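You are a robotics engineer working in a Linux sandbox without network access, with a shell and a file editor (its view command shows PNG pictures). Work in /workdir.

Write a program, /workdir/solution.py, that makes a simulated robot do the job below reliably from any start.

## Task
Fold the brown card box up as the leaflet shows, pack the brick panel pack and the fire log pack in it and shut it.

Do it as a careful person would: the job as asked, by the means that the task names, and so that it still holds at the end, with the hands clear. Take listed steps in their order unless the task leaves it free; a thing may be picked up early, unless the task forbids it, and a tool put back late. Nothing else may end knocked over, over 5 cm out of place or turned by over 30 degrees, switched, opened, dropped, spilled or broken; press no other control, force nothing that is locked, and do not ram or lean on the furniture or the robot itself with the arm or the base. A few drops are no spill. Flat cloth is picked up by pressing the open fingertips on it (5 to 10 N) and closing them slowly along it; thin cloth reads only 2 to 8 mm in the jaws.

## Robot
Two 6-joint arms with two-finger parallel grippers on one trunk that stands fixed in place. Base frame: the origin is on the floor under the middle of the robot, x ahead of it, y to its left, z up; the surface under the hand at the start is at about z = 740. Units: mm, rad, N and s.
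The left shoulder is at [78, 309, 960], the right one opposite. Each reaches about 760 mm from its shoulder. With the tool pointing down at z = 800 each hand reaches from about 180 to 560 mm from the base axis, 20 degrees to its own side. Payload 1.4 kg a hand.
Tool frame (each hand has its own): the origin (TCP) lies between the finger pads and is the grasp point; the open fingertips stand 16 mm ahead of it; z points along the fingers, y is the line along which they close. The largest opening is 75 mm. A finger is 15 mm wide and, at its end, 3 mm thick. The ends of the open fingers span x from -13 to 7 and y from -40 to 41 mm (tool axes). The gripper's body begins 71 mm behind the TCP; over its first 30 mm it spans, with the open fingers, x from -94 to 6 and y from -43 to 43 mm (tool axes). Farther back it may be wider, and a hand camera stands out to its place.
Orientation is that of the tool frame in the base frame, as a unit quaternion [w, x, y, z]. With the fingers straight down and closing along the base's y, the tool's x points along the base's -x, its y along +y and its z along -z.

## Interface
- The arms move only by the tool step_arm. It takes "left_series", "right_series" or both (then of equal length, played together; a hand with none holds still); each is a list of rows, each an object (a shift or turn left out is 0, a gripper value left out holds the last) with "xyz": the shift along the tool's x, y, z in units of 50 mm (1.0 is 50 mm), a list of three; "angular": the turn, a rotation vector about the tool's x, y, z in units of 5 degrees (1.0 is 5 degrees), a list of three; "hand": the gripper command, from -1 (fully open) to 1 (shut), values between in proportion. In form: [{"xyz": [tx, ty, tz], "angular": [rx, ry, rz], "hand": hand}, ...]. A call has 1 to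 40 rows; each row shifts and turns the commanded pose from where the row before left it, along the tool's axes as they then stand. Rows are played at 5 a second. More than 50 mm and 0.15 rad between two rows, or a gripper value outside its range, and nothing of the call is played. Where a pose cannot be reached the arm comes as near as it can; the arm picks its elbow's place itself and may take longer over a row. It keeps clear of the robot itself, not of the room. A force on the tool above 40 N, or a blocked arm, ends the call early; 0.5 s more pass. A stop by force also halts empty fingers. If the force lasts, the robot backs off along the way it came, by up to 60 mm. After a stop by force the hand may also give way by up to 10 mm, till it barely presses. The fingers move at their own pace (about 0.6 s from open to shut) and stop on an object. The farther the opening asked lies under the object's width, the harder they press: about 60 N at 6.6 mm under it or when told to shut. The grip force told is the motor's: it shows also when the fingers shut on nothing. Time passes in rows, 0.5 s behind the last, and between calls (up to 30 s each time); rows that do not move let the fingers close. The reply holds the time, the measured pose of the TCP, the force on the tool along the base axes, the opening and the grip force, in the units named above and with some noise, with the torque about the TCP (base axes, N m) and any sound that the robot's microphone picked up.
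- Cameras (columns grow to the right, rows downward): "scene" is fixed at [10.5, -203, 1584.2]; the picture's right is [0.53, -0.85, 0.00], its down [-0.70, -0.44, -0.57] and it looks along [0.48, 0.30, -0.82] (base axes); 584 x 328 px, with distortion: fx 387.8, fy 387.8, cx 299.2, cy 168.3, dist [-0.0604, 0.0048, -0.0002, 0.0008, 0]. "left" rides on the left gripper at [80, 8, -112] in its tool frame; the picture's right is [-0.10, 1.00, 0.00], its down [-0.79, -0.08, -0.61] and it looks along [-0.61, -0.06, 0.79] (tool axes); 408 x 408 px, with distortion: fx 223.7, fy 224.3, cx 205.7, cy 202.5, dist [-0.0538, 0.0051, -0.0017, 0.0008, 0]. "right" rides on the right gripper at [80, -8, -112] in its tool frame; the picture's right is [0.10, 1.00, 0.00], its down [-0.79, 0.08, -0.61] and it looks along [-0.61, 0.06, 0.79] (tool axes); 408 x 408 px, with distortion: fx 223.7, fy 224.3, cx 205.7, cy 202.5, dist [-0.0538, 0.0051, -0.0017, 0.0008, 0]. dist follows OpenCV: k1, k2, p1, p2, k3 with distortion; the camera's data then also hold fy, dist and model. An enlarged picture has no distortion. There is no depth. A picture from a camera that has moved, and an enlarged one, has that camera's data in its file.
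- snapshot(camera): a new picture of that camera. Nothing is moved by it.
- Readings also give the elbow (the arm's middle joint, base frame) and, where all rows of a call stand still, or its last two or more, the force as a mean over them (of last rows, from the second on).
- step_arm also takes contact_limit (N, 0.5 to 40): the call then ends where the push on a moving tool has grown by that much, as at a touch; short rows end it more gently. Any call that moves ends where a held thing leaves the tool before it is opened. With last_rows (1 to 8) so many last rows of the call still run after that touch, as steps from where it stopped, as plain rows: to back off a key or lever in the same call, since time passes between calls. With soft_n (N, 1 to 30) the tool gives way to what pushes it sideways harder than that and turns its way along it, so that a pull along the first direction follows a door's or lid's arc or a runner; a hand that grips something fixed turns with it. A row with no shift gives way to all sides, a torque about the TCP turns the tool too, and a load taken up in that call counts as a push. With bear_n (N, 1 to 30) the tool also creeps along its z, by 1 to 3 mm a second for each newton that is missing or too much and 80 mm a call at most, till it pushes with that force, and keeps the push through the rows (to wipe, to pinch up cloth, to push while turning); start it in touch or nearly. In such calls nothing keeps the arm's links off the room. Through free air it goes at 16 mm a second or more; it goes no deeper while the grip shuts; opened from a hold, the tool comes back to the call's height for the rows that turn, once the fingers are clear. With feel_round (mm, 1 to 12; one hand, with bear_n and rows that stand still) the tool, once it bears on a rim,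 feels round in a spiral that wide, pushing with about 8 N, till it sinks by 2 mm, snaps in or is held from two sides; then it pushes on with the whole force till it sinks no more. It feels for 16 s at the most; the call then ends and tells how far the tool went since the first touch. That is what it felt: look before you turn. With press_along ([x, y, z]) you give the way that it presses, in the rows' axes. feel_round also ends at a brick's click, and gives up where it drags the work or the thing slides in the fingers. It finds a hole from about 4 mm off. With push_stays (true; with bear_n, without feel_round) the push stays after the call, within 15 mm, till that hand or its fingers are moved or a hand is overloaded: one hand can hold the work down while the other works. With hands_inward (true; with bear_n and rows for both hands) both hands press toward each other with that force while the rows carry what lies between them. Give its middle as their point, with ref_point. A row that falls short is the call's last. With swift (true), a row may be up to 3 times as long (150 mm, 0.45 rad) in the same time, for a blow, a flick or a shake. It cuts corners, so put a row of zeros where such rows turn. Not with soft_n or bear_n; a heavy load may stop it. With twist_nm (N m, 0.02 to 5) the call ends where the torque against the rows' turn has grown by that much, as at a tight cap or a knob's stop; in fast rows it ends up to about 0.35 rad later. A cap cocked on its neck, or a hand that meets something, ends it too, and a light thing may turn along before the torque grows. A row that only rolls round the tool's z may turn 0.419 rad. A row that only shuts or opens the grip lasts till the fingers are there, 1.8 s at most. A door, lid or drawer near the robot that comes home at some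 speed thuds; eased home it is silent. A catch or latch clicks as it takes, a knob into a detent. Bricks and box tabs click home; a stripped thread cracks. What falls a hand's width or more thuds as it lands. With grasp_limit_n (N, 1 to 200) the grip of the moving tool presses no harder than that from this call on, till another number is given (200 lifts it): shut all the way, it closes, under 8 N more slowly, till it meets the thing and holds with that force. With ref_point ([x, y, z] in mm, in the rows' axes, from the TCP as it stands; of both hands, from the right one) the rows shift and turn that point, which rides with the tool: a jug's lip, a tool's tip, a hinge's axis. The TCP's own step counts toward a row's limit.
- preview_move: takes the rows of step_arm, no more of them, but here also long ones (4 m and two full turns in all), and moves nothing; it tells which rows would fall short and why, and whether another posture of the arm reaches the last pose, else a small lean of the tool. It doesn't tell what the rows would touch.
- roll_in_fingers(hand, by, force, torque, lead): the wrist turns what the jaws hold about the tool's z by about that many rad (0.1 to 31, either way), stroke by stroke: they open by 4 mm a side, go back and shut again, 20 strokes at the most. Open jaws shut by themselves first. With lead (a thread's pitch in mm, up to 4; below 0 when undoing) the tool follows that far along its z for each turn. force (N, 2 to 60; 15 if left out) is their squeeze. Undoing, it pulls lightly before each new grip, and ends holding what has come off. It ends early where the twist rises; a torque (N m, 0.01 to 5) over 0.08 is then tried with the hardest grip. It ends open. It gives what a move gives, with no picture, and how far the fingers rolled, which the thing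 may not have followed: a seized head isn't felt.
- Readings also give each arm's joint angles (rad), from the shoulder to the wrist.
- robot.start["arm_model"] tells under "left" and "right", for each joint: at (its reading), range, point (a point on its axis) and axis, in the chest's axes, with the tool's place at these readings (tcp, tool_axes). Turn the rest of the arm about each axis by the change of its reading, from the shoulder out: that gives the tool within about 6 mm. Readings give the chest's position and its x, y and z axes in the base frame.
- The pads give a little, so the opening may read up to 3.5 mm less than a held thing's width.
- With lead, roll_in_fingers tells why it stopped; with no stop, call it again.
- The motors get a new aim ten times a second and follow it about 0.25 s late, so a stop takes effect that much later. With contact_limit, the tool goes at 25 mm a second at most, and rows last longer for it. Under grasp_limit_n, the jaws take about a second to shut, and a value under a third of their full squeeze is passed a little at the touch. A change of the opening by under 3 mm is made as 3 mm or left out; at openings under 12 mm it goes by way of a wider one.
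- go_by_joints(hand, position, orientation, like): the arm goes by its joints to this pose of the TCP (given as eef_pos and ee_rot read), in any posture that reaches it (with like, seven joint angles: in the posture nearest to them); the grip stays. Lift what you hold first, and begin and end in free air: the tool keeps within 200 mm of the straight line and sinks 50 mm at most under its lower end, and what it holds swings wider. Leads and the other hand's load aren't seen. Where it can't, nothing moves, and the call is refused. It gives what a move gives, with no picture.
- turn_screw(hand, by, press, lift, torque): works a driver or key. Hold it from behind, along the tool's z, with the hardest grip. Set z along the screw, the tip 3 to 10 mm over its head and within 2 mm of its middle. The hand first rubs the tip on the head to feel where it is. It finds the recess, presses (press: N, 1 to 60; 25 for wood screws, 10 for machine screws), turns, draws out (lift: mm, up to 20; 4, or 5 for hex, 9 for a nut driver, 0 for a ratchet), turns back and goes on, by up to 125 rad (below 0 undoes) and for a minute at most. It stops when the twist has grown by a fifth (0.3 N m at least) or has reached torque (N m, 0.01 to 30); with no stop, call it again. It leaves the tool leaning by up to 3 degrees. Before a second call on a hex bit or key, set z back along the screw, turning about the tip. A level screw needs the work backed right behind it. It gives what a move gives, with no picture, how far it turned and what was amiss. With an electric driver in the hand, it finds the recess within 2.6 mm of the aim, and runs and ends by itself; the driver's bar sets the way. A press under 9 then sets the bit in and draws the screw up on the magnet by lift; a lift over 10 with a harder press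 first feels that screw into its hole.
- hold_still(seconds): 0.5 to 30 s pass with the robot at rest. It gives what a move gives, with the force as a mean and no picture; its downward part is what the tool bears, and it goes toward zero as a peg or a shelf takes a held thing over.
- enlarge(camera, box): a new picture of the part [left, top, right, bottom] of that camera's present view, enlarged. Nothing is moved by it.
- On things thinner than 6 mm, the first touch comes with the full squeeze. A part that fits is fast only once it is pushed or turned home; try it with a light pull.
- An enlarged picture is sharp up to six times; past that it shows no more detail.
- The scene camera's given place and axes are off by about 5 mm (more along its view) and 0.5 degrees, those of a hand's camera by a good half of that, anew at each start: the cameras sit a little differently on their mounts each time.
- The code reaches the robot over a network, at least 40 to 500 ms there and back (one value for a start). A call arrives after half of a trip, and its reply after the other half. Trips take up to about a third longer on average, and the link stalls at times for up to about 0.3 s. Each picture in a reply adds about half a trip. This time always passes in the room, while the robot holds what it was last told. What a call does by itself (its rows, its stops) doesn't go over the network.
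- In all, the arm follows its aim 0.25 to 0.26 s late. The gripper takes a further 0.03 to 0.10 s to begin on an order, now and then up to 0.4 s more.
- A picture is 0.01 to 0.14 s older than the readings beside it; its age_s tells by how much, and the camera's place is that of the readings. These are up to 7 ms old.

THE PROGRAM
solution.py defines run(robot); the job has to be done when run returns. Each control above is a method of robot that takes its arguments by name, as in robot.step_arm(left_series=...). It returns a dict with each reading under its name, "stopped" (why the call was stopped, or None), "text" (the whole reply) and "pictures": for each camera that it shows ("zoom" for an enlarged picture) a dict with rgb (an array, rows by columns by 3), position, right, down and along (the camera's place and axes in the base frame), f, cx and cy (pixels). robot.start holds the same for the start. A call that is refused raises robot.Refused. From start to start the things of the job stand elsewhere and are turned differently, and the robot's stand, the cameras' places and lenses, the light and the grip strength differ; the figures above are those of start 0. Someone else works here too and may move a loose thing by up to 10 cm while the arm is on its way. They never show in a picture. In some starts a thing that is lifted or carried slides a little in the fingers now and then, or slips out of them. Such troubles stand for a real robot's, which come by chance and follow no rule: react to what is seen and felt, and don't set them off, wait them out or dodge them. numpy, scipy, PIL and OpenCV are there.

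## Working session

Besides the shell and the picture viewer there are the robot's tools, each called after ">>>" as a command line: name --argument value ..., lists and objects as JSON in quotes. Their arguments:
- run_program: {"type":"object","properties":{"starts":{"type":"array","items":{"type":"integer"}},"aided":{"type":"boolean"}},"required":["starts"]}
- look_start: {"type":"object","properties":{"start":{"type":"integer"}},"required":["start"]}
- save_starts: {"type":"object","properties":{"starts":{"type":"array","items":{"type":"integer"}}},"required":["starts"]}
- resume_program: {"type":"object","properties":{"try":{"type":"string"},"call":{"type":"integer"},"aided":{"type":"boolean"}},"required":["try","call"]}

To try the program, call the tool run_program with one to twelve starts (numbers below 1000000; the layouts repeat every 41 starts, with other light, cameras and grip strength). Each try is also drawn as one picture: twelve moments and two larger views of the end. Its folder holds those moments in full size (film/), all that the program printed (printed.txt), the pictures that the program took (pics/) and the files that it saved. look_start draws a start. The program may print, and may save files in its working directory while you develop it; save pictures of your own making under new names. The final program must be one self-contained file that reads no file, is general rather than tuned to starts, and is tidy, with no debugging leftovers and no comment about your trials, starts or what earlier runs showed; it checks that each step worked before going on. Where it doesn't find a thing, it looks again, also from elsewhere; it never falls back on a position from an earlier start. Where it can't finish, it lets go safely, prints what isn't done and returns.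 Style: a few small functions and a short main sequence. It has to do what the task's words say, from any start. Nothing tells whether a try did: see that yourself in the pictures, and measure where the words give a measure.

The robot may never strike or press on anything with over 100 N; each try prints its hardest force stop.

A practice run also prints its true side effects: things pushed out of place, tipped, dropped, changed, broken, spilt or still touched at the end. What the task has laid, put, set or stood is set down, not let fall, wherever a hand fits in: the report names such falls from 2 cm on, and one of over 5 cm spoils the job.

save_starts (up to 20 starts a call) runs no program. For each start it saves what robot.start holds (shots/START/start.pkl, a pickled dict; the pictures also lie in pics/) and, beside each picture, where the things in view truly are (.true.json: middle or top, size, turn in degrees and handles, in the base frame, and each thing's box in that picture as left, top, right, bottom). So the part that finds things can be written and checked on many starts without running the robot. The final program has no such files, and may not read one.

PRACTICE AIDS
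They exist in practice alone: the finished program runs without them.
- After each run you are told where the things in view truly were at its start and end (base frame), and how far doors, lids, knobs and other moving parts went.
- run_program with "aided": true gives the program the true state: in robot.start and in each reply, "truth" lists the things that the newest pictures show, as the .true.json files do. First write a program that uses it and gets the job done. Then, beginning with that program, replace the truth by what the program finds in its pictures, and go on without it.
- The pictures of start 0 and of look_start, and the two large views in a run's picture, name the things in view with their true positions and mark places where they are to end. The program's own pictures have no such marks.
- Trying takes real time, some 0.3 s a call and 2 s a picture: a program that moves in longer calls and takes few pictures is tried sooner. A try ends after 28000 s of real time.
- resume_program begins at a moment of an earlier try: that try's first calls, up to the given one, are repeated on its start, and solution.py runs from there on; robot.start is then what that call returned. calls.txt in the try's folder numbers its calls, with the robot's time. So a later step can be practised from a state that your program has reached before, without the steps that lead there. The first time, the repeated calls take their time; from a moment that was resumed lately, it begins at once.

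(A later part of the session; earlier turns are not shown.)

```bash
cd /workdir && ls && wc -l src/*.py && cat src/00_head.py src/05_model.py src/08_hand.py src/10_arm.py
```

```text
__pycache__
dev
dry.sh
drys.sh
geo0.py
lg.sh
lgs.sh
lifts.sh
mk.sh
mv.sh
off.sh
pics
runs
shots
solution.py
src
src_old1
start0
   57 src/00_head.py
   71 src/05_model.py
   31 src/08_hand.py
  212 src/10_arm.py
   68 src/20_cell.py
  195 src/25_sight.py
  102 src/28_moves.py
  126 src/30_calib.py
  196 src/40_packs.py
  351 src/50_fold.py
   80 src/90_main.py
 1489 total
"""Fold the card box as the leaflet shows, pack the two packs and shut the lid. Units: mm, N, s; angles in degrees
unless they are joint angles or rotation vectors (rad)."""
import re

import cv2
import numpy as np
from scipy.optimize import least_squares
from scipy.spatial import cKDTree
from scipy.spatial.distance import cdist
from scipy.spatial.transform import Rotation as Rot

TABLE = 740.0
UP = np.array([0.0, 0.0, 1.0])
DOWN = np.diag([-1.0, 1.0, -1.0])       # the tool pointing straight down, its camera toward the robot
TIP = np.array([0.0, 0.0, 16.0])        # the end of the shut fingers in the tool frame


class Failed(Exception):
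    """A step did not work and could not be made good."""


def vec(*values):
    return np.array(values, float)


def unit(v):
    return v / (np.linalg.norm(v, axis=-1, keepdims=True) + 1e-12)


def rmat(v):
    return cv2.Rodrigues(np.asarray(v, float))[0]


def rvec(R):
    return Rot.from_matrix(R).as_rotvec()


def rx(angle):
    return rmat([np.radians(angle), 0, 0])


def ry(angle):
    return rmat([0, np.radians(angle), 0])


def rz(angle):
    return rmat([0, 0, np.radians(angle)])


def cosd(angle):
    return np.cos(np.radians(angle))


def sind(angle):
    return np.sin(np.radians(angle))


# ---------------------------------------------------------------- shapes

THICK = 2.8
PACKS = {'brick panel pack': (81, 48, 16), 'fire log pack': (62, 42, 17)}


def mirrored(half):
    return half + [(u, -v) for u, v in half[::-1]]


def box_panels():
    """name: (parent, a point of the crease, its axis, outline); u runs from the front wall to the lid, v to the left."""
    panels = {
        'floor': (None, (0, 0), (0, 0), mirrored([(-64, 76.5), (64, 76.5)])),
        'front': ('floor', (-64, 0), (0, 1), mirrored([(-115, 77), (-64, 77)])),
        'top': ('front', (-115, 0), (0, 1), mirrored([(-122, 73.5), (-115, 73.5)])),
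        'inner': ('top', (-122, 0), (0, 1), mirrored([(-170, 24), (-173, 26.5), (-173, 57.5), (-170, 60),
                                                       (-170, 70.5), (-122, 73.5)])),
        'back': ('floor', (64, 0), (0, -1), mirrored([(64, 76.3), (115, 76.3)])),
        'lid': ('back', (115, 0), (0, -1), mirrored([(115, 72.3), (233, 72.3)])),
        'tuck': ('lid', (233, 0), (0, -1), mirrored([(233, 66.5), (275.5, 55)]))}
    ear = [(61, 79.5), (119.4, 79.5), (119.4, 114.8), (100, 125.2), (61, 125.2)]
    wing = [(121.3, 72), (226, 72), (210, 114.3), (168, 114.3), (153, 106.2), (139.7, 97.8), (130.5, 89.8), (124.4, 81.3)]
    for s, name in ((1, 'left'), (-1, 'right')):
        panels[name + ' side'] = ('floor', (0, 76.5 * s), (s, 0), [(u, v * s) for u, v in
                                                                    [(-61, 76.5), (61, 76.5), (61, 127.3), (-61, 127.3)]])
        panels[name + ' front ear'] = (name + ' side', (-61, 0), (0, 1), [(-u, v * s) for u, v in ear])
        panels[name + ' back ear'] = (name + ' side', (61, 0), (0, -1), [(u, v * s) for u, v in ear])
        panels[name + ' wing'] = ('lid', (0, 72 * s), (s, 0), [(u, v * s) for u, v in wing])
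    return panels


PANELS = box_panels()
SLOTS = [[(-59, 23.5 * s), (-54.5, 23.5 * s), (-54.5, 60 * s), (-59, 60 * s)] for s in (1, -1)]


def panel_frames(angles):
    """name: (R, t) that takes the panel from the flat blank to its place in the box frame."""
    frames = {'floor': (np.eye(3), np.zeros(3))}
    for name, (parent, point, axis, _) in PANELS.items():
        if parent:
            (R, t), point = frames[parent], vec(*point, THICK / 2)
            turn = rmat(vec(*axis, 0) * np.radians(angles.get(name, 0)))
            frames[name] = (R @ turn, t + R @ (point - turn @ point))
    return frames


def crease(name, angles, along=0):
    """A point of the panel's crease, and the way in which the panel points when flat and when folded square."""
    parent, point, axis, _ = PANELS[name]
    R, t = panel_frames(angles)[parent]
    return R @ (vec(*point, THICK / 2) + along * np.abs(vec(*axis, 0))) + t, R @ np.cross(UP, vec(*axis, 0)), R @ UP


def project(pic, P, pose=None):
    pos, R = pose if pose is not None else cam_pose(pic)
    d = (P - pos) @ R
    z = np.maximum(d[..., 2], 1e-3)
    x, y = d[..., 0] / z, d[..., 1] / z
    if 'dist' in pic:
        k1, k2, p1, p2 = pic['dist'][:4]
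        r2 = np.minimum(x * x + y * y, 4.0)
        g = 1 + k1 * r2 + k2 * r2 * r2
        x, y = x * g + 2 * p1 * x * y + p2 * (r2 + 2 * x * x), y * g + p1 * (r2 + 2 * y * y) + 2 * p2 * x * y
    return np.stack([pic['f'] * x + pic['cx'], pic.get('fy', pic['f']) * y + pic['cy']], -1)


def cam_pose(pic):
    return np.array(pic['position']), Rot.from_matrix(np.array([pic['right'], pic['down'], pic['along']]).T).as_matrix()


def block(xs, ys, zs):
    return np.array([(x, y, z) for x in xs for y in ys for z in zs], float)


def hand_solids(opening):
    """The hand as convex pieces, in tool axes from the tip."""
    sections = [(0, -5, 3), (-26, -29, 6), (-48, -50, 15), (-65, -93, 23.5), (-82, -93, 23.5)]   # z, least x, thickness
    solids = [np.vstack([block((x, 6.5), (s * opening / 2, s * (opening / 2 + t)), (z,)) for z, x, t in pair])
              for s in (1, -1) for pair in zip(sections, sections[1:])]
    return solids + [block((-90, 7), (-44, 44), (-78, -102)), block((-93, -15), (-29, 29), (-102, -160))]


CAMERA_SOLIDS = [block((60, 108), (-30, 30), (-112, -160)), block((-20, 80), (-8, 8), (-140, -160))]


def tool(lean_x=0, lean_y=0, roll=0):
    """Tool axes: rolled from DOWN, then with the wrist leaning by so much toward x and y."""
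    return rmat(np.radians(vec(-lean_y, lean_x, 0))) @ rz(roll) @ DOWN


def crosswise(*attitude):
    """Such tool axes of the room, in the frame of the box when it lies crosswise with its lid to the left."""
    return rz(-90) @ tool(*attitude)


def foremost(R, way, y=(-3, 3)):
    """The corner of the fingers' end that lies foremost along the way, from the tip."""
    corners = block((-5, 6.5), y, (0,)) @ R.T
    return corners[np.argmax(corners @ way)]


# ---------------------------------------------------------------- arms

JOINTS = [0, 1, 3, 4, 5, 6]
STIFFNESS = vec(80, 80, 80, 10, 10, 10) * 1000          # N mm / rad
SLACK = np.radians([0.16, 0.03, 0, 0.08, 0.12, 0.12])   # half the play between a motor and its link
DEAD_BAND = np.radians([0.5, 1.3, 0.9, 0.75, 0.8, 0.6])  # first guess of how far friction keeps a joint from its aim


class Arm:
    """One arm: its kinematics, its calibration, and rows that make up for the friction in its joints."""

    def __init__(self, cell, side, start):
        self.cell, self.side, self.sign = cell, side, 1 if side == 'left' else -1
        model, chest = start['arm_model'][side], np.array(start['chest position'])
        self.rest = np.array(model['at'])[JOINTS]
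        self.limits = np.array(model['range'])[JOINTS]
        self.points = np.array(model['point'])[JOINTS] + chest
        self.axes = unit(np.array(model['axis'])[JOINTS])
        self.rest_R = Rot.from_matrix(np.array(model['tool_axes']).T).as_matrix()
        self.rest_tip = np.array(model['tcp']) + chest + self.rest_R @ TIP
        position, R = cam_pose(start['pictures'][side])
        self.mount = self.given_mount = (self.rest_R.T @ (position - self.rest_tip), self.rest_R.T @ R)
        self.offset = np.zeros(6)                       # true joint angles less the readings
        self.base = (np.zeros(3), np.eye(3))            # how the arm's foot is truly shifted and tilted
        self.lag = np.array([-DEAD_BAND, DEAD_BAND])    # aim less reading after a move backward, forward
        self.goal = self.rest.copy()                    # where the joints are meant to be (as read)
        self.aim = self.rest.copy()                     # where they are told to be
        self.way = np.zeros(6)                          # the way in which each joint last went
        self.turned = self.rest.copy()                  # where it began to go that way
        self.load = np.zeros(6)                         # how far its aim lies beyond its goal, to push
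        self.grip = 75.0

    @property
    def other(self):
        return self.cell.arms[self.sign > 0]

    def fk(self, q):
        """Tip, tool axes, and a point and the axis of each joint."""
        R, t, points, axes = np.eye(3), np.zeros(3), [], []
        for point, axis, turn in zip(self.points, self.axes, q - self.rest):
            points.append(R @ point + t)
            axes.append(R @ axis)
            Ri = rmat(axis * turn)
            t, R = t + R @ (point - Ri @ point), R @ Ri
        return R @ self.rest_tip + t, R @ self.rest_R, np.array(points), np.array(axes)

    def truly(self, q):
        """What fk gives, for the arm as it truly stands at these readings."""
        sag = vec(0, 0.007 * np.sin(q[1]), 0, 0.013 * np.sin(q[1:4].sum()) * np.sin(q[4]), 0, 0)
        tip, R, points, axes = self.fk(q + self.offset + sag)
        foot, (shift, tilt) = self.points[0], self.base
        return foot + shift + tilt @ (tip - foot), tilt @ R, foot + shift + (points - foot) @ tilt.T, axes @ tilt.T

    def ik(self, p, R, q, margin=0.06):
        """Joint readings near q that truly put the tip at (p, R), and by how many mm they miss it."""
        low, high = self.limits[:, 0] + margin, self.limits[:, 1] - margin
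        low[2] = 0.42
        for _ in range(40):
            tip, axes_now, points, axes = self.truly(q)
            error = np.r_[p - tip, 150 * cv2.Rodrigues(R @ axes_now.T)[0].ravel()]
            if np.linalg.norm(error) < 0.05:
                break
            J = np.vstack([np.cross(axes, tip - points).T, 150 * axes.T])
            step = np.linalg.solve(J.T @ J + 30 * np.eye(6), J.T @ error)
            before, q = q, np.clip(q + step * min(1, 0.5 / np.abs(step).max()), low, high)
            if np.abs(q - before).max() < 1e-4:
                break
        return q, np.linalg.norm(error)

    def motors(self):
        return np.array(self.cell.last[self.side + '_joint angles'])[JOINTS]

    def joints(self):
        return np.clip(self.turned, self.motors() - SLACK, self.motors() + SLACK)

    def pose(self):
        return self.truly(self.joints())[:2]

    def meant(self):
        return self.truly(self.goal)[:2]

    def camera(self, q):
        tip, R = self.truly(q)[:2]
        return tip + R @ self.mount[0], R @ self.mount[1]

    def line(self, poses, pace, tolerance=3):
        """Joint goals along straight lines through the poses, pace mm apart."""
        (p0, R0), q, goals = self.meant(), self.goal, []
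        for p, R in poses:
            R = R0 if R is None else R
            turn = rvec(R0.T @ R)
            n = int(max(1, np.ceil(np.linalg.norm(p - p0) / pace), np.ceil(np.linalg.norm(turn) / min(0.1, pace / 150))))
            for s in np.arange(1, n + 1) / n:
                q, miss = self.ik(p0 + (p - p0) * s, R0 @ rmat(turn * s), q)
                if miss > tolerance:
                    raise Failed(f'the {self.side} arm cannot reach {np.round(p)}')
                goals.append(q)
            p0, R0 = p, R
        return goals

    def sweep(self, q, pace=35):
        """Joint goals on the straight way in joint space to q, easing out."""
        poses = [self.fk(self.goal + (q - self.goal) * s)[:2] for s in np.linspace(0, 1, 9)]
        length = max(max(np.linalg.norm(b[0] - a[0]) / pace, np.linalg.norm(rvec(a[1].T @ b[1])) / 0.1)
                     for a, b in zip(poses, poses[1:])) * 8
        shares = np.arange(1, int(length) + 2) / (int(length) + 1)
        shares = np.r_[shares[:-1], 1 - shares[0] / 3, 1]
        return [self.goal + (q - self.goal) * s for s in shares]

    def command(self, aim, grip):
        """The rows of step_arm that take the commanded pose to these joint angles."""
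        start, (p0, R0), (p1, R1) = self.aim, self.fk(self.aim)[:2], self.fk(aim)[:2]
        count, rows = 1 + int(max(np.linalg.norm(p1 - p0) / 46, np.linalg.norm(rvec(R0.T @ R1)) / 0.14)), []
        for share in np.arange(1, count + 1) / count:
            p1, R1 = self.fk(start + (aim - start) * share)[:2]
            rows.append({'xyz': list(R0.T @ (p1 - R1 @ TIP - p0 + R0 @ TIP) / 50), 'angular': list(np.degrees(rvec(R0.T @ R1)) / 5)})
            p0, R0 = p1, R1
        self.aim = aim
        if grip is not None:
            rows[0]['hand'] = 1 - grip / 37.5
        return rows

    def rows(self, goals, push=None):
        """Rows that take the joints through the goals, led by the friction's lag, pushing with the force `push`."""
        rows = []
        for q in goals:
            tip, _, points, axes = self.truly(q)
            load = np.zeros(6) if push is None else np.cross(axes, tip - points) @ push / STIFFNESS
            step, strain = q - self.goal, load - self.load
            way = np.where(np.abs(step) > 4e-4, np.sign(step), np.where(np.abs(strain) > 2e-3, np.sign(strain), self.way))
            self.turned, self.way, self.load = np.where(way != self.way, self.goal, self.turned), way, load
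            lead = load + self.lag.mean(0) + way * (self.lag[1] - self.lag[0]) / 2
            rows.append([np.clip(q + lead, self.limits[:, 0] + 0.02, self.limits[:, 1] - 0.02), None])
            self.goal = q
        return rows

    def run(self, goals, push=None, grip=None, rest=1):
        self.cell.play({self: self.with_grip(self.rows(goals, push), grip)}, rest)

    def clasp(self, force):
        """Shut the fingers with that force; tells the opening."""
        self.cell.play({self: self.with_grip([], 0)}, rest=7, grasp_limit_n=force)
        return self.cell.last[self.side + '_gripper_width']

    def with_grip(self, rows, grip=None):
        if grip is not None:
            rows = rows or [[self.aim, None]]
            rows[0][1] = self.grip = float(np.clip(grip, 0, 75))
        return rows

    def learn(self):
        """After a move through free air: note how far each joint lags its aim."""
        lag = self.aim - self.joints()
        for j in np.flatnonzero(self.way):
            k = int(self.way[j] > 0)
            guess = self.way[j] * DEAD_BAND[j]
            self.lag[k, j] += 0.7 * (np.clip(lag[j], guess - 0.02, guess + 0.02) - self.lag[k, j])

    def settle(self, tolerance=1.2, tries=4):
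        """In free air: nudge the joints till the tip is where it is meant to be."""
        goal = self.goal
        for _ in range(tries):
            self.learn()
            if np.linalg.norm(self.pose()[0] - self.meant()[0]) < tolerance:
                break
            now = self.joints()
            self.goal = np.where(np.abs(goal - now) > 0.0015, now, goal)
            self.run([goal], rest=2)

    def move(self, *poses, pace=12, push=None, grip=None, settle=False):
        self.run(self.line(poses, pace), push, grip)
        if settle:
            self.settle()

    def travel(self, p, R, grip=None, settle=True):
        q, miss = min((self.ik(p, R, seed) for seed in (self.goal, self.rest)), key=lambda found: max(found[1], 0.5))
        if miss > 3:
            raise Failed(f'the {self.side} arm cannot reach {np.round(p)}')
        self.run(self.sweep(q), grip=grip, rest=2)
        if settle:
            self.settle()

    def reaches(self, poses):
        q = self.rest
        for p, R in poses:
            q, miss = self.ik(p, R, q, margin=0.16)
            if miss > 0.5:
                return False
        return True

    def rows_through(self, steps, pace):
        """Rows through the steps (position, axes, force[, opening]) of the box frame."""
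        cell, rows = self.cell, []
        for p, R, push, *grip in steps:
            goals = self.line([(cell.at(*p), None if R is None else cell.turn @ R)], pace)
            rows += self.with_grip(self.rows(goals, cell.turn @ push), *grip)
        return rows

    def follow(self, steps, pace=12, rest=1):
        self.cell.play({self: self.rows_through(steps, pace)}, rest)

    def insist(self, way, force, most):
        """Push harder along the way till the tip is where it is meant to be; tells how far short it stays."""
        (tip, _, points, axes), way = self.truly(self.goal), self.cell.turn @ way
        give = np.sum((np.cross(axes, tip - points) @ way) ** 2 / STIFFNESS)
        while (short := (tip - self.pose()[0]) @ way) > 1.5 and force < most:
            force = min(most, force + max(0.5, short / give))
            self.run([self.goal], push=way * force, rest=2)
        return short
```

```bash
cd /workdir && cat src/20_cell.py src/25_sight.py
```

```text
class Cell:
    """The robot with both arms, its last readings, and what is known of the things on the table."""

    def __init__(self, robot):
        self.robot, self.last = robot, robot.start
        self.left, self.right = Arm(self, 'left', robot.start), Arm(self, 'right', robot.start)
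        self.arms = (self.left, self.right)
        self.origin, self.turn = vec(450, 0, TABLE), np.eye(3)   # the box frame, till the box is found
        self.angles = dict.fromkeys(PANELS, 0.0)
        self.packs = {}                                          # name: [x, y, heading]
        self.obstacles = np.zeros((0, 3))
        self.middle = 0.0                                        # y of the place where the box is folded
        self.white = {}                                          # camera: the colour of the table
        self.sessions = []                                       # the calibration's looks at the blank
        self.clicks = 0

    def play(self, series, rest=1, **options):
        """Play each arm's [aim, opening] together. What slides out between the fingers is no reason to stop."""
        count = max(map(len, series.values())) + rest
        series = {arm: rows + [[rows[-1][0], None]] * (count - len(rows)) for arm, rows in series.items()}
        done = 0
        while done < count:
            calls, ends, aims = {arm.side + '_series': [] for arm in series}, [], [arm.aim for arm in series]
            while done + len(ends) < count and max(ends, default=0) < 36:
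                parts = [arm.command(*rows[done + len(ends)]) for arm, rows in series.items()]
                for rows, part in zip(calls.values(), parts):
                    rows += part + [{'xyz': [0, 0, 0]}] * (max(map(len, parts)) - len(part))
                ends.append(len(rows))
            try:
                self.last = self.robot.step_arm(**calls, **options)
            except self.robot.Refused as refusal:
                for arm, aim in zip(series, aims):
                    arm.aim, arm.goal = aim, arm.motors()
                raise Failed(f'a move was refused: {refusal}')
            self.clicks += self.last['text'].count('click')
            stop = self.last['stopped'] or ('out of reach' if 'out of reach' in self.last['text'] else '')
            if stop:
                for arm in series:
                    arm.aim = arm.motors()
                if 'left the tool' not in stop:
                    for arm in series:
                        arm.goal = arm.aim
                    raise Failed('a move was stopped: ' + stop)
                ends = [end for end in ends if end < int(re.search(r'row (\d+)', stop).group(1))]
            done += len(ends)

    def wait(self, seconds):
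        self.last = self.robot.hold_still(seconds=seconds)

    def at(self, *p):
        return self.origin + self.turn @ vec(*p)

    def local(self, p):
        return (p - self.origin) @ self.turn

    @property
    def heading(self):
        return np.degrees(np.arctan2(self.turn[1, 0], self.turn[0, 0]))

    @property
    def place(self):
        return vec(*self.origin[:2], self.heading)

    @place.setter
    def place(self, place):
        self.origin, self.turn = vec(*place[:2], TABLE), rz(place[2])


# ---------------------------------------------------------------- seeing

def sample(image, xy, interpolation=cv2.INTER_LINEAR):
    xy = xy.astype(np.float32)
    return cv2.remap(image, xy[..., 0], xy[..., 1], interpolation)


def ramp(value, low, high):
    return np.clip((value - low) / (high - low), 0, 1)


class View:
    """A new picture, the place of its camera, and its colours against those of the table."""

    def __init__(self, cell, arm=None):
        camera = arm.side if arm else 'scene'
        self.pic = cell.robot.snapshot(camera=camera)['pictures'][camera]
        self.arm, self.joints = arm, arm and arm.joints()
        self.pose = arm.camera(self.joints) if arm else cam_pose(self.pic)
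        self.hidden = np.zeros(self.pic['rgb'].shape[:2], np.uint8)
        for solid in hand_solids(arm.grip) if arm else []:
            outline = project(self.pic, np.c_[solid[:, :2], np.maximum(solid[:, 2], -125)], arm.mount)
            cv2.fillConvexPoly(self.hidden, cv2.convexHull(outline.clip(-999, 999).astype(np.int32)), 1)
        self.hidden = cv2.dilate(self.hidden, np.ones((15, 15)))
        self.measure(cell.white, camera)

    def measure(self, whites, camera):
        tone = np.log(cv2.GaussianBlur(self.pic['rgb'].astype(np.float32), (0, 0), 0.7) + 8)
        if camera not in whites:
            grey = tone[(np.ptp(tone, axis=-1) < 0.3) & (self.hidden == 0)]
            whites[camera] = np.median(grey[grey.sum(1) > np.percentile(grey.sum(1), 60)], 0)
        r, g, b = np.moveaxis(tone - whites[camera], -1, 0)
        self.warm, self.red, self.light = r - b, r - g, (r + g + b) / 3

    def likeness(self, thing):
        """For each pixel, up to 1 where it has the thing's colour; for card, down to -1 where it is grey."""
        if thing == 'brick panel pack':
            return ramp(self.red, 0.12, 0.25) * ramp(2 * self.red - self.warm, 0.04, 0.17)
        if thing == 'fire log pack':
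            return ramp(-self.red, 0.03, 0.13) * ramp(-self.light, 0.2, 0.5)
        grey = (1 - ramp(np.abs(self.warm), 0.08, 0.34)) * (1 - ramp(np.abs(self.red), 0.08, 0.2))
        card = ramp(self.warm, 0.08, 0.34) * ramp(self.warm - 2 * self.red, -0.12, -0.02)
        return (card - grey) * ramp(self.light, -1.4, -1.1)

    def values(self, image, points):
        """What the image holds where these points are seen; 0 where they are out of sight."""
        ahead = (points - self.pose[0]) @ self.pose[1]
        xy = project(self.pic, points, self.pose)
        xy[ahead[..., 2] < 0.6 * np.linalg.norm(ahead[..., :2], axis=-1)] = -9
        return sample((image * (self.hidden == 0)).astype(np.float32), xy)


def grid(centre, half, step):
    """Points on the table in a square round the centre; rows run along y."""
    ticks = np.arange(-(half // step), half // step + 1) * step
    x, y = np.meshgrid(centre[0] + ticks, centre[1] + ticks)
    return np.stack([x, y, np.full_like(x, TABLE, float)], -1)


class Chart:
    """A view's likeness to a thing, spread out on the table's plane."""

    def __init__(self, view, thing, centre, half, step):
        points = grid(centre, half, step)
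        self.weight, self.corner, self.step = view.values(view.likeness(thing), points), points[0, 0, :2], step
        self.eye, self.labelled = view.pose[0], thing in PACKS

    def silhouette(self, faces):
        """1 where the faces are seen; a pack's last face is its white label, and counts -1."""
        mask = np.zeros(self.weight.shape, np.float32)
        for face in faces:
            value = -1 if self.labelled and face is faces[-1] else 1
            flat = self.eye[:2] + (face - self.eye)[:, :2] * (self.eye[2] - TABLE) / np.maximum(self.eye[2] - face[:, 2:], 20)
            cv2.fillPoly(mask, [np.round((flat - self.corner) / self.step * 16).astype(np.int32)], value, shift=4)
        return mask

    def match(self, faces):
        """The area of the thing's colour, less that of other colours, in the silhouette of these faces."""
        return float(np.vdot(self.weight, self.silhouette(faces))) * self.step ** 2


def placed(faces, place):
    turn = rz(place[2]).T
    return [face @ turn + vec(*place[:2], TABLE) for face in faces]


def search(views, thing, faces, centre, reach, headings, step=4):
    """The place [x, y, heading] within reach of the centre where the faces cover most of the thing's colour."""
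    half = reach + 1.5 * np.abs(np.vstack(faces)).max()
    charts, points = [Chart(view, thing, centre, half, step) for view in views], grid(centre, half, step)[..., :2]
    near, found = np.abs(points - centre[:2]).max(-1) <= reach, []
    for heading in headings:
        there = placed(faces, (*centre[:2], heading))
        match = sum(cv2.filter2D(chart.weight, -1, chart.silhouette(there), borderType=cv2.BORDER_CONSTANT)
                    for chart in charts)[near]
        found.append((match.max(), *points[near][match.argmax()], heading))
    return vec(*max(found)[1:])


def climb(score, x, steps):
    """Pattern search from x for the highest score, with ever finer steps."""
    best = score(x)
    for scale in (1, 0.5, 0.25, 0.125):
        for _ in range(12):
            before = best
            for step in np.diag(steps) * scale:
                best, x = max([(best, x), (score(x + step), x + step), (score(x - step), x - step)], key=lambda pair: pair[0])
            if best == before:
                break
    return x, best


def box_faces(angles):
    frames = panel_frames(angles)
    return [np.c_[panel[3], np.full(len(panel[3]), THICK / 2)] @ frames[name][0].T + frames[name][1]
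            for name, panel in PANELS.items()]


def locate_box(cell, views, names=(), reach=130, turns=range(-48, 49, 6)):
    """Find the box, and how far the named panels are folded; these keep their angles where they can't be seen.
    Tells how well the pictures bear it out, from -1 to 1."""
    names, expected = list(names), vec(*[cell.angles[name] for name in names])
    place = search(views, 'card', box_faces(cell.angles), cell.place, reach, cell.heading + np.array(turns))
    charts = [Chart(view, 'card', place, 350, 1.25) for view in views]

    def faces(x):
        return placed(box_faces({**cell.angles, **dict(zip(names, x[3:]))}), x)

    def score(x):
        there = faces(x)
        return sum(chart.match(there) for chart in charts) - 4 * np.abs(x[3:] - expected).sum() + 50 * x[3:].clip(max=0).sum()

    fits = []
    for start in (place, cell.place):
        x = np.r_[start, expected]
        for i in list(range(3, len(x))) * 2:
            x = max((np.r_[x[:i], angle, x[i + 1:]] for angle in [x[i], *range(0, 130, 8)]), key=score)
        fits.append(climb(score, x, [4, 4, 2] + [8] * len(names)))
    x = max(fits, key=lambda fit: fit[1])[0]
    cell.place = x[:3]
    cell.angles.update(zip(names, x[3:]))
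    under = np.concatenate([chart.weight[chart.silhouette(faces(x)) > 0] for chart in charts])
    return under.sum() / (np.abs(under).sum() + 0.1 * len(under) + 1)


def pack_faces(name):
    """Its top, its sides if they are coloured, and its label."""
    corners = block((-0.5, 0.5), (-0.5, 0.5), (0, 1)) * PACKS[name]
    top, *sides = (corners[list(face)] for face in ((1, 3, 7, 5), (0, 1, 3, 2), (4, 5, 7, 6), (0, 1, 5, 4), (2, 3, 7, 6)))
    return [top, top * [0.42, 1, 1]] if name == 'brick panel pack' else [top, *sides, top * [0.85, 0.78, 1]]


def locate_pack(cell, views, name, centre, reach):
    """Look for the pack within reach of the centre; tells whether it is there."""
    faces = pack_faces(name)
    place = search(views, name, faces, centre, reach, range(0, 180, 10), step=3)
    if np.abs(cell.local(vec(*place[:2], TABLE))[:2]).max() < 64:
        faces = [face + THICK * UP for face in faces]
    place = search(views, name, faces, place, 24, range(0, 180, 4), step=1.5)
    charts = [Chart(view, name, place, 100, 0.8) for view in views]
    place, _ = climb(lambda x: sum(chart.match(placed(faces, x)) for chart in charts), place, [2, 2, 3])
    there = placed(faces, place)
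    cell.seen = share = max(chart.match(there) / np.sum(chart.silhouette(there) > 0) / chart.step ** 2 for chart in charts)
    if share > 0.42:
        cell.packs[name] = place
    return share > 0.42


def left_edge(view):
    """The y at which the table ends on the left."""
    points = grid((430, 300), 200, 2)[:, 30:170]
    grey = view.values(-view.likeness('card'), points) > 0.7
    light = view.values(view.light, points)
    drop = np.where(grey[:-6] & grey[6:], light[:-6] - light[6:], 0).clip(-0.3, 0.3).mean(1)
    return points[3 + drop.argmax(), 0, 1]


def map_obstacles(cell, views):
    """Points in what stands on the table beside the box and the packs: where no view sees the bare table behind.
    Thin parts don't show, so everything is taken to be 70 mm high at least."""
    floor = grid((520, -290), 300, 5)
    bare = [cv2.erode(((view.likeness('card') < -0.6) & (view.light > -0.6) & (view.hidden == 0)).astype(np.uint8), np.ones((7, 7)))
            for view in views]
    known = np.zeros(floor.shape[:2], np.uint8)
    for face in placed(box_faces(cell.angles), cell.place) + [placed(pack_faces(name), at)[0] for name, at in cell.packs.items()]:
        cv2.fillPoly(known, [np.round((face[:, :2] - floor[0, 0, :2]) / 5).astype(np.int32)], 1)
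    solid, points = cv2.dilate(known, np.ones((7, 7))) == 0, []
    solid &= sum(view.values(np.ones_like(view.light), floor) > 0.5 for view in views) >= 2
    for height in range(5, 230, 10):
        for view, mask in zip(views, bare):
            solid &= view.values(mask, floor + UP * (height if height > 70 else 10)) < 0.5
        points.append(floor[solid] + UP * height)
    return np.vstack(points)
```

```bash
cd /workdir && cat src/28_moves.py src/30_calib.py src/40_packs.py
```

```text
# ---------------------------------------------------------------- getting about

def room(arm, q, opening):
    """How far hand and forearm are from what stands on the table, from the table and from the robot itself."""
    tip, R, joints, _ = arm.truly(q)
    solids = hand_solids(opening) + CAMERA_SOLIDS
    low, high = (np.array([end(solid, 0) for solid in solids])[:, None] for end in (np.min, np.max))

    def gap(points):
        local = (points - tip) @ R
        return np.linalg.norm(np.maximum(np.maximum(low - local, local - high), 0), axis=-1).min(initial=999)

    corners = np.vstack(solids)
    corners = corners[corners[:, 2] < -55] @ R.T + tip
    near = arm.cell.obstacles[np.linalg.norm(arm.cell.obstacles - joints[4], axis=1) < 300]
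    forearm = cdist(np.linspace(joints[2], joints[4], 16), near).min(initial=999) - 44
    upper_arm = gap(np.r_[np.linspace(joints[1], joints[2], 8), np.linspace(joints[1], joints[1] - 130 * UP, 5)]) - 82
    stand = np.hypot(np.maximum(corners[:, 0] - 148, 0), np.maximum(corners[:, 2] - 828, 0)).min() - 26
    return min(gap(near), forearm, upper_arm, stand, corners[:, 2].min() - TABLE + 5)


def within_reach(arm, R, *points):
    """These tool axes, leaning toward the arm's foot as far as it takes to reach all the points (box frame)."""
    cell = arm.cell
    back = unit((cell.local(arm.points[0]) - points[0]) * [1, 1, 0])
    for lean in range(0, 45, 3):
        leaning = rmat(np.cross(UP, back) * np.radians(lean)) @ R
        if arm.reaches([(cell.at(*p - 12 * back), cell.turn @ leaning) for p in points]):
            return leaning
    return R


def rise(arm, height):
    """Straight up to that height, or as nearly so as the arm can."""
    p = arm.meant()[0]
    if (left := TABLE + height - p[2]) > 1:
        arm.run(arm.line([(p + UP * min(10, left), None), (p + UP * left, None)], 20, tolerance=np.inf))


def go(arm, p, R, height, grip=0):
    """Up to that height, over, and down to the point p of the box frame."""
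    cell, over = arm.cell, vec(*p[:2], height)
    rise(arm, height)
    arm.travel(cell.at(*over), cell.turn @ within_reach(arm, R, over), grip=grip, settle=False)
    arm.move((cell.at(*p), cell.turn @ R), pace=20, settle=True)


def hold(arm, u, v, R, height=75, force=20):
    """Press the shut fingers on the card."""
    R = within_reach(arm, R, vec(u, v, 0), vec(u, v, height))
    p = vec(u, v, THICK - foremost(R, -UP)[2])
    go(arm, p + 7 * UP, R, height)
    arm.follow([(p, None, -UP * f) for f in (1, force / 2, force)], pace=4)


def post(arm, x, y, azimuth, lean, height=285):
    """Go high above the table, with the camera looking toward the azimuth."""
    p, leaning = vec(x, y, TABLE + height), [rz(azimuth) @ tool(-lean - more) for more in range(0, 30, 2)]
    if np.linalg.norm(arm.meant()[0] - p) < 1 and arm.grip == 75:
        return
    rise(arm, 95)
    arm.travel(p, next((R for R in leaning if arm.reaches([(p, R)])), leaning[-1]), grip=75, settle=False)


def away(arm):
    s = arm.sign
    post(arm, 310, s * (max(s * arm.cell.middle, s * arm.cell.origin[1] - 20) + 250), -25 * s, 21)


def peer(arm):
    arm.cell.wait(0.6)
    return View(arm.cell, arm)


def overview(cell, aside=0):
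    """Both hands' views of the place where the box is folded."""
    for arm in sorted(cell.arms, key=lambda arm: -arm.meant()[0][2]):
        post(arm, 310, cell.middle + aside + 170 * arm.sign, -45 * arm.sign, 21)
    cell.wait(0.6)
    return [View(cell, arm) for arm in cell.arms]


def look(cell, names=()):
    """See where the box is and how far the named panels are folded."""
    for aside in (0, 50, -50):
        if locate_box(cell, overview(cell, aside), names) > 0.6:
            return
    raise Failed('the box is not to be seen')


def let_go(cell):
    """Take the load off both hands, open them and lift them clear."""
    for arm in cell.arms:
        arm.goal = arm.joints()
        for step in (lambda: arm.run([arm.goal], rest=2),
                     lambda: arm.run([], grip=cell.last[arm.side + '_gripper_width'] + 16, rest=3), lambda: rise(arm, 130)):
            try:
                step()
            except Failed as trouble:
                print(trouble)


# ---------------------------------------------------------------- calibration on the flat blank

def flat_outline(step=4):
    """Points on the outline of the flat blank, their outward normals, and whether they face open table."""
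    sheet = np.zeros((2400, 4000), np.uint8)
    outlines = [panel[3] for panel in PANELS.values()]
    for outline, value in [(o, 1) for o in outlines] + [(o, 0) for o in SLOTS]:
        cv2.fillPoly(sheet, [np.round((np.array(outline) + [190, 150]) * 8).astype(np.int32)], value)

    def card(p):
        return sheet[int((p[1] + 150) * 8), int((p[0] + 190) * 8)]

    points, normals, clear = [], [], []
    for outline in outlines + SLOTS:
        for a, b in zip(np.array(outline, float), np.roll(outline, -1, 0)):
            count, normal = int(np.linalg.norm(b - a) / step), unit(vec(b[1] - a[1], a[0] - b[0]))
            for p in a + np.outer((np.arange(count) + 0.5) / max(count, 1), b - a):
                if card(p - normal) != card(p + normal):
                    out = normal if card(p - normal) else -normal
                    points.append([*p, THICK])
                    normals.append([*out, 0])
                    clear.append(not card(p + 6 * out))
    return np.array(points), np.array(normals), np.array(clear)


FLAT = flat_outline()


PLACE_SPREAD = (30, 30, 6)


def fit_flat(cell, view):
    """The camera's pose in the frame of the flat blank, from the blank's edges; None if too few of them are found."""
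    (points, normals, clear), pic, hidden = FLAT, view.pic, view.hidden
    rgb, pose = pic['rgb'].astype(np.float32), (cell.local(view.pose[0]), cell.turn.T @ view.pose[1])
    coarse = cv2.GaussianBlur((rgb[..., 0] - rgb[..., 2]) / (rgb.sum(-1) + 30), (0, 0), 0.7)
    fine = cv2.GaussianBlur(rgb[..., 0] - rgb[..., 2], (0, 0), 0.6) / 400

    def moved(x):
        return pose[0] + x[:3], rmat(x[3:]) @ pose[1]

    x = np.zeros(6)
    for radius in (30, 22, 14, 8, 5, 3, 2, 2):
        uv = project(pic, points, moved(x))
        along = project(pic, points + np.cross(normals, UP), moved(x)) - uv
        out = unit(np.c_[along[:, 1], -along[:, 0]])
        out *= np.sign(((project(pic, points + normals, moved(x)) - uv) * out).sum(1))[:, None]
        seen = (uv > 3).all(1) & (uv < np.array(fine.shape[::-1]) - 4).all(1) & (clear | (radius < 6))
        seen &= ((points - moved(x)[0]) @ moved(x)[1][:, 2] > 20) & (sample(hidden, uv[None], cv2.INTER_NEAREST)[0] == 0)
        steps = np.arange(-radius - 1, radius + 1.1, 0.25)
        grid = uv[:, None] + steps[None, :, None] * out[:, None]
        profile = sample(coarse if radius > 2 else fine, grid)
        drop = (profile[:, :-8] - profile[:, 8:]) * (sample(hidden, grid, cv2.INTER_NEAREST)[:, 4:-4] == 0)
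        best = np.argmax(drop * (1 - 0.4 * np.abs(steps[4:-4]) / radius), 1)
        use = seen & (drop[np.arange(len(best)), best] > 0.03)
        if use.sum() < 25:
            return None
        target = uv + steps[4:-4][best, None] * out

        def misfit(x):
            return np.r_[((project(pic, points[use], moved(x)) - target[use]) * out[use]).sum(1), x[:3] / 20, x[3:] / 0.08]

        result = least_squares(misfit, x, loss='cauchy', f_scale=max(0.4, radius / 5), x_scale=[1, 1, 1, .005, .005, .005])
        x = result.x
    return moved(x) if np.sum(np.abs(misfit(x)[:-6]) < 0.8) > max(60, 0.6 * seen.sum()) else None


def solve_calibration(cell, sessions):
    """Joint offsets, camera mounts and arm feet that best explain the sessions, each of them a place of the blank
    and the looks (view, camera in the box frame) taken of it. Tells the last session's misfit, in expected errors."""
    spread = np.r_[np.tile([.015, .02, .03, .035, .035, .03, 2, 2, 2, .005, .005, .005, 6, 6, 6, .01, .01], 2),
                   np.tile(PLACE_SPREAD, len(sessions))]

    def misfit(x):
        y, errors = x * spread, [x]
        for arm, z in zip(cell.arms, y[:34].reshape(2, -1)):
            arm.offset, arm.base = z[:6], (z[12:15], rmat([*z[15:], 0]))
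            arm.mount = (arm.given_mount[0] + z[6:9], rmat(z[9:12]) @ arm.given_mount[1])
        for (place, looks), change in zip(sessions, y[34:].reshape(-1, 3)):
            cell.place = place + change
            for view, (position, R) in looks:
                p, axes = view.arm.camera(view.joints)
                lever = -view.arm.mount[0] @ view.arm.mount[1]
                errors += [(p + axes @ lever - cell.at(*position + R @ lever)) / 0.6, rvec(axes @ (cell.turn @ R).T) / 0.004]
        return np.concatenate(errors)

    errors = misfit(least_squares(misfit, np.zeros(len(spread))).x)
    return np.sqrt(np.mean(errors[-6 * len(sessions[-1][1]):] ** 2))


def looks_at_blank(arm):
    """Pictures of the flat blank with the hand turned every way, and where each was truly taken from."""
    cell, looks = arm.cell, []
    heading = np.degrees(np.arctan2(*(cell.origin - arm.points[0])[1::-1]))
    for u, v, z, *attitude in [(0, 0, 130, -20, 0, 0), (60, 40, 70, -12, 33, 40), (-40, 60, 60, -10, -28, -40),
                               (60, -40, 60, -10, 0, -70), (-30, -40, 60, -45, 0, 0), (0, 40, 50, 0, 10, 70)]:
        R = rz(heading) @ tool(*attitude)
        for back in range(0, 150, 30):
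            p = cell.at(u, v, z) - rz(heading)[:, 0] * back
            q, miss = arm.ik(p, R, arm.goal, margin=0.12)
            if miss < 1:
                break
        if miss < 1 and room(arm, q, 0) > 8:
            arm.travel(p, R, grip=0)
            view = peer(arm)
            looks.append((view, fit_flat(cell, view)))
    away(arm)
    return [look for look in looks if look[1]]


def calibrate(cell):
    """Find the flat blank, and use it to learn where the hands and their cameras truly are."""
    for attempt in range(4):
        views = overview(cell, aside=(0, 90, -90, 0)[attempt])
        if locate_box(cell, views + [View(cell)], reach=300, turns=range(-180, 180, 5)) < 0.3:
            continue
        for arm in cell.arms:
            away(arm)
        left, right = looks_at_blank(cell.left), looks_at_blank(cell.right)
        sessions = cell.sessions + [(cell.place, left + right)]
        if min(len(left), len(right)) >= 3 and solve_calibration(cell, sessions) < 2.5:
            cell.sessions = sessions
            return
    raise Failed('the flat box was not found')


# ---------------------------------------------------------------- the packs

def survey(cell):
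    """The right hand's views of the table beside the box."""
    arm, views = cell.right, []
    rise(arm, 150)
    for spot in ((330, -70, 10, 28), (330, -280, 0, 24), (310, -450, 25, 26), (300, -380, 0, 6, 220)):
        post(arm, *spot)
        views.append(peer(arm))
    return views


def find_pack(cell, name, views=None):
    """Look for the pack all over the table, and if need be from other places."""
    for more in (lambda: views or survey(cell), lambda: overview(cell) + [View(cell)], lambda: survey(cell)):
        if locate_pack(cell, more(), name, vec(490, cell.middle - 190), 330):
            return
    raise Failed(f'the {name} is not to be seen')


def still_there(arm, name):
    """A look from where the hand is; tells whether the pack lies where it is believed to."""
    before = arm.cell.packs[name]
    return locate_pack(arm.cell, [peer(arm)], name, before, 24) and np.linalg.norm((arm.cell.packs[name] - before)[:2]) < 14


def leaning_over(arm, p, side, roll):
    """Joint readings and tool axes with the fingers' end on p, leaning toward the arm's foot as far as it takes."""
    out = unit((p - arm.points[0]) * [1, 1, 0])
    azimuth, q = np.degrees(np.arctan2(out[1], out[0])), arm.rest
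    for lean in range(max(0, int(out @ (p - arm.points[0]) - 540) // 5), 66, 3):
        R = rz(azimuth) @ tool(-lean, side, roll)
        q, miss = arm.ik(p + 12 * out + 30 * UP, R, q, margin=0.16)
        if miss < 0.5:
            return arm.ik(p, R, q)[0], R
    return None


def drag_route(arm, name, spot):
    """Poses for the fingertips that slide the pack to the spot, with the most room for the pack and for the arm."""
    cell = arm.cell
    start, top = cell.packs[name], TABLE + PACKS[name][2]
    outline = placed(pack_faces(name), (0, 0, start[2]))[0][:, :2]
    outline = np.linspace(outline, np.roll(outline, 1, 0), 5).reshape(-1, 2)
    others = [np.linspace(face, np.roll(face, 1, 0), 8).reshape(-1, 3)
              for other, at in cell.packs.items() if other != name for face in placed(pack_faces(other), at)[:1]]
    fixed = cKDTree(np.vstack([cell.obstacles[cell.obstacles[:, 2] < top]] + others)[:, :2])
    blank = cKDTree((FLAT[0] @ cell.turn.T + cell.origin)[:, :2])
    routes = []
    for via in [(start[:2] + spot) / 2] + list(block(range(260, 680, 30), range(-450, 120, 30), [0])[:, :2]):
        legs = [np.linspace(a, b, int(np.linalg.norm(b - a) / 20) + 2) for a, b in ((start[:2], via), (via, spot))]
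        route = np.r_[legs[0], legs[1][1:]]
        gaps = [tree.query(route[2:, None] + outline)[0].min(1) for tree in (fixed, blank)]
        routes.append((-3 * np.sum(ramp(gaps[0], 22, 2) ** 3) * 5 - np.sum(ramp(gaps[1], 12, 2)) - 0.3 * len(route), route))
    plans = []
    for merit, route in sorted(routes, key=lambda pair: -pair[0])[:24:3]:
        for side, roll in ((0, 0), (0, -45), (0, 45), (0, -90), (0, 90), (20, 0), (20, -45), (20, -90), (20, 90)):
            poses, least = [], 25
            for x, y in route:
                found = leaning_over(arm, vec(x, y, top), side, roll)
                least = min(least, room(arm, found[0], 0)) if found else 0
                if least < 4:
                    break
                poses.append((vec(x, y, top) - foremost(found[1], -UP), found[1]))
            else:
                plans.append((merit + least - side / 10 - abs(roll) / 90, least, poses))
                if least == 25:
                    break
        if plans and max(plan[1] for plan in plans) > 20:
            break
    if not plans:
        raise Failed(f'there is no way to fetch the {name}')
    return max(plans, key=lambda plan: plan[0])[2]


def come_down(arm, p, R, grip):
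    """From high above everything, straight down to p."""
    rise(arm, 200)
    back = unit((arm.points[0] - p) * [1, 1, 0])
    over = [vec(*p[:2], TABLE + 200) + back * b for b in range(0, 200, 20)]
    arm.travel(next((point for point in over if arm.reaches([(point, R)])), p + 50 * UP), R, grip=grip, settle=False)
    arm.move((p + 25 * UP, R), (p, R), pace=25, settle=True)


def slide_pack(arm, name, spot, force=6):
    """Slide the pack to the spot with the shut fingertips pressed on its top."""
    cell, route = arm.cell, drag_route(arm, name, spot)
    away(arm.other)
    come_down(arm, route[0][0] + 22 * UP, route[0][1], 0)
    if not still_there(arm, name):
        return
    route = drag_route(arm, name, spot)
    p, R = route[0]
    arm.move((p + 7 * UP, R), settle=True)
    rows = [row for f in (1, force / 2, force, force) for row in arm.rows(arm.line([(p, R)], 4), -UP * f)]
    for p, R in route[1:]:
        rows += arm.rows(arm.line([(p, R)], 14), force * (0.2 * unit((p - arm.meant()[0]) * [1, 1, 0]) - UP))
    cell.play({arm: rows}, rest=2)
    arm.move(*[(arm.pose()[0] + UP * z, None) for z in (4, 12, 90)], pace=20)
    cell.packs[name] = np.r_[spot, cell.packs[name][2]]


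def grasp_axes(arm, place):
    """The room for the open hand, and its axes, that suit best to take a pack at that place across its width."""
    p, options = vec(*place[:2], TABLE + 3.5), []
    for roll in (place[2] + 90) % 180 - 90 + vec(0, 180, -180):
        R = tool(0, 0, roll)
        if abs(roll) < 135 and arm.reaches([(p, R), (p + 90 * UP, R)]):
            options.append((min(room(arm, arm.ik(p, R, arm.rest)[0], 75), 30) - abs(roll) / 30, R))
    return max(options, key=lambda option: option[0], default=(-99, None))


def park(cell, name, y):
    """Bring the pack to a place out of the box's way, from which it can be picked up."""
    for _ in range(6):
        place = cell.packs[name]
        spots = [vec(x, y + dy) for x in range(325, 260, -10) for dy in (0, -20)]
        spot = max(spots, key=lambda spot: grasp_axes(cell.right, (*spot, place[2]))[0] + spot[0] / 10 + spot[1] / 10)
        if np.linalg.norm(place[:2] - spot) < 30 and grasp_axes(cell.right, place)[0] > 3:
            return
        arm = cell.right
        if not leaning_over(arm, vec(*place[:2], TABLE + 30), 0, -90):
            arm, spot = cell.left, place[:2] + 70 * unit(arm.points[0, :2] - place[:2])
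        try:
            slide_pack(arm, name, spot)
        except Failed as trouble:
            print(trouble)
            let_go(cell)
        if not locate_pack(cell, [peer(arm)], name, cell.packs[name], 50):
            find_pack(cell, name)
    raise Failed(f'the {name} could not be brought near')


def in_box(cell, name):
    corners = cell.local(placed(pack_faces(name), cell.packs[name])[0])
    return corners[:, 0].min() > -49 and corners[:, 0].max() < 58 and np.abs(corners[:, 1]).max() < 66


def put_in(cell, name, v):
    """Take the pack across its width, carry it low to the box, lift it over the wall and set it down."""
    arm, width = cell.right, PACKS[name][1]
    R = grasp_axes(arm, cell.packs[name])[1]
    if R is None:
        raise Failed(f'the {name} lies out of reach')
    come_down(arm, vec(*cell.packs[name][:2], TABLE + 62), R, 75)
    if not still_there(arm, name):
        return
    p, R = vec(*cell.packs[name][:2], TABLE + 3.5), grasp_axes(arm, cell.packs[name])[1]
    if np.abs(cell.local(p)[:2]).max() < 64:
        p[2] += THICK
    arm.move((p + 24 * UP, R), settle=True)
    arm.move((p, R), pace=8, settle=True)
    if abs(arm.clasp(12) - width) > 5:
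        raise Failed(f'the {name} was not gripped')
    halfway = R if R[0, 0] < 0 < -R[1, 0] else DOWN
    R, low, high = tool(), 3.5 + 10, 3.5 + 66
    if cell.local(p)[0] < -140:
        arm.move((p + UP * (24 if cell.local(p)[0] < -350 else 10), None), pace=10)
        arm.follow([(vec(-200, 60, cell.local(arm.meant()[0])[2]), cell.turn.T @ halfway, 0 * UP),
                    (vec(-125, 35, low), R, 0 * UP)], pace=20)
    arm.follow([(vec(*cell.local(arm.meant()[0])[:2], high), None, 0 * UP), (vec(3, v, high), R, 0 * UP),
                (vec(3, v, 20), R, 0 * UP)], pace=20)
    arm.settle()
    held = abs(cell.last['right_gripper_width'] - width) < 5
    if held:
        arm.follow([(vec(3, v, THICK + 3.5), R, -UP * f) for f in (0, 1.5)], pace=5, rest=2)
        cell.packs[name] = np.r_[cell.at(3, v, 0)[:2], cell.heading]
        arm.run([arm.goal], grip=width + 8, rest=3)
    rise(arm, 90)


def look_in(cell):
    """The right hand's view from straight above the box."""
    arm = cell.right
    go(arm, vec(40, 0, 130), within_reach(arm, tool(), vec(40, 0, 130)), 130, grip=75)
    return peer(arm)


def pack(cell, name, v):
    for _ in range(5):
        try:
            bring(cell, cell.crosswise)
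            away(cell.left)
            put_in(cell, name, v)
        except Failed as trouble:
            print(trouble)
            let_go(cell)
        look(cell)
        away(cell.left)
        if not locate_pack(cell, [look_in(cell)], name, cell.origin, 55):
            find_pack(cell, name)
        elif in_box(cell, name):
            return
    raise Failed(f'the {name} is not in the box')
```

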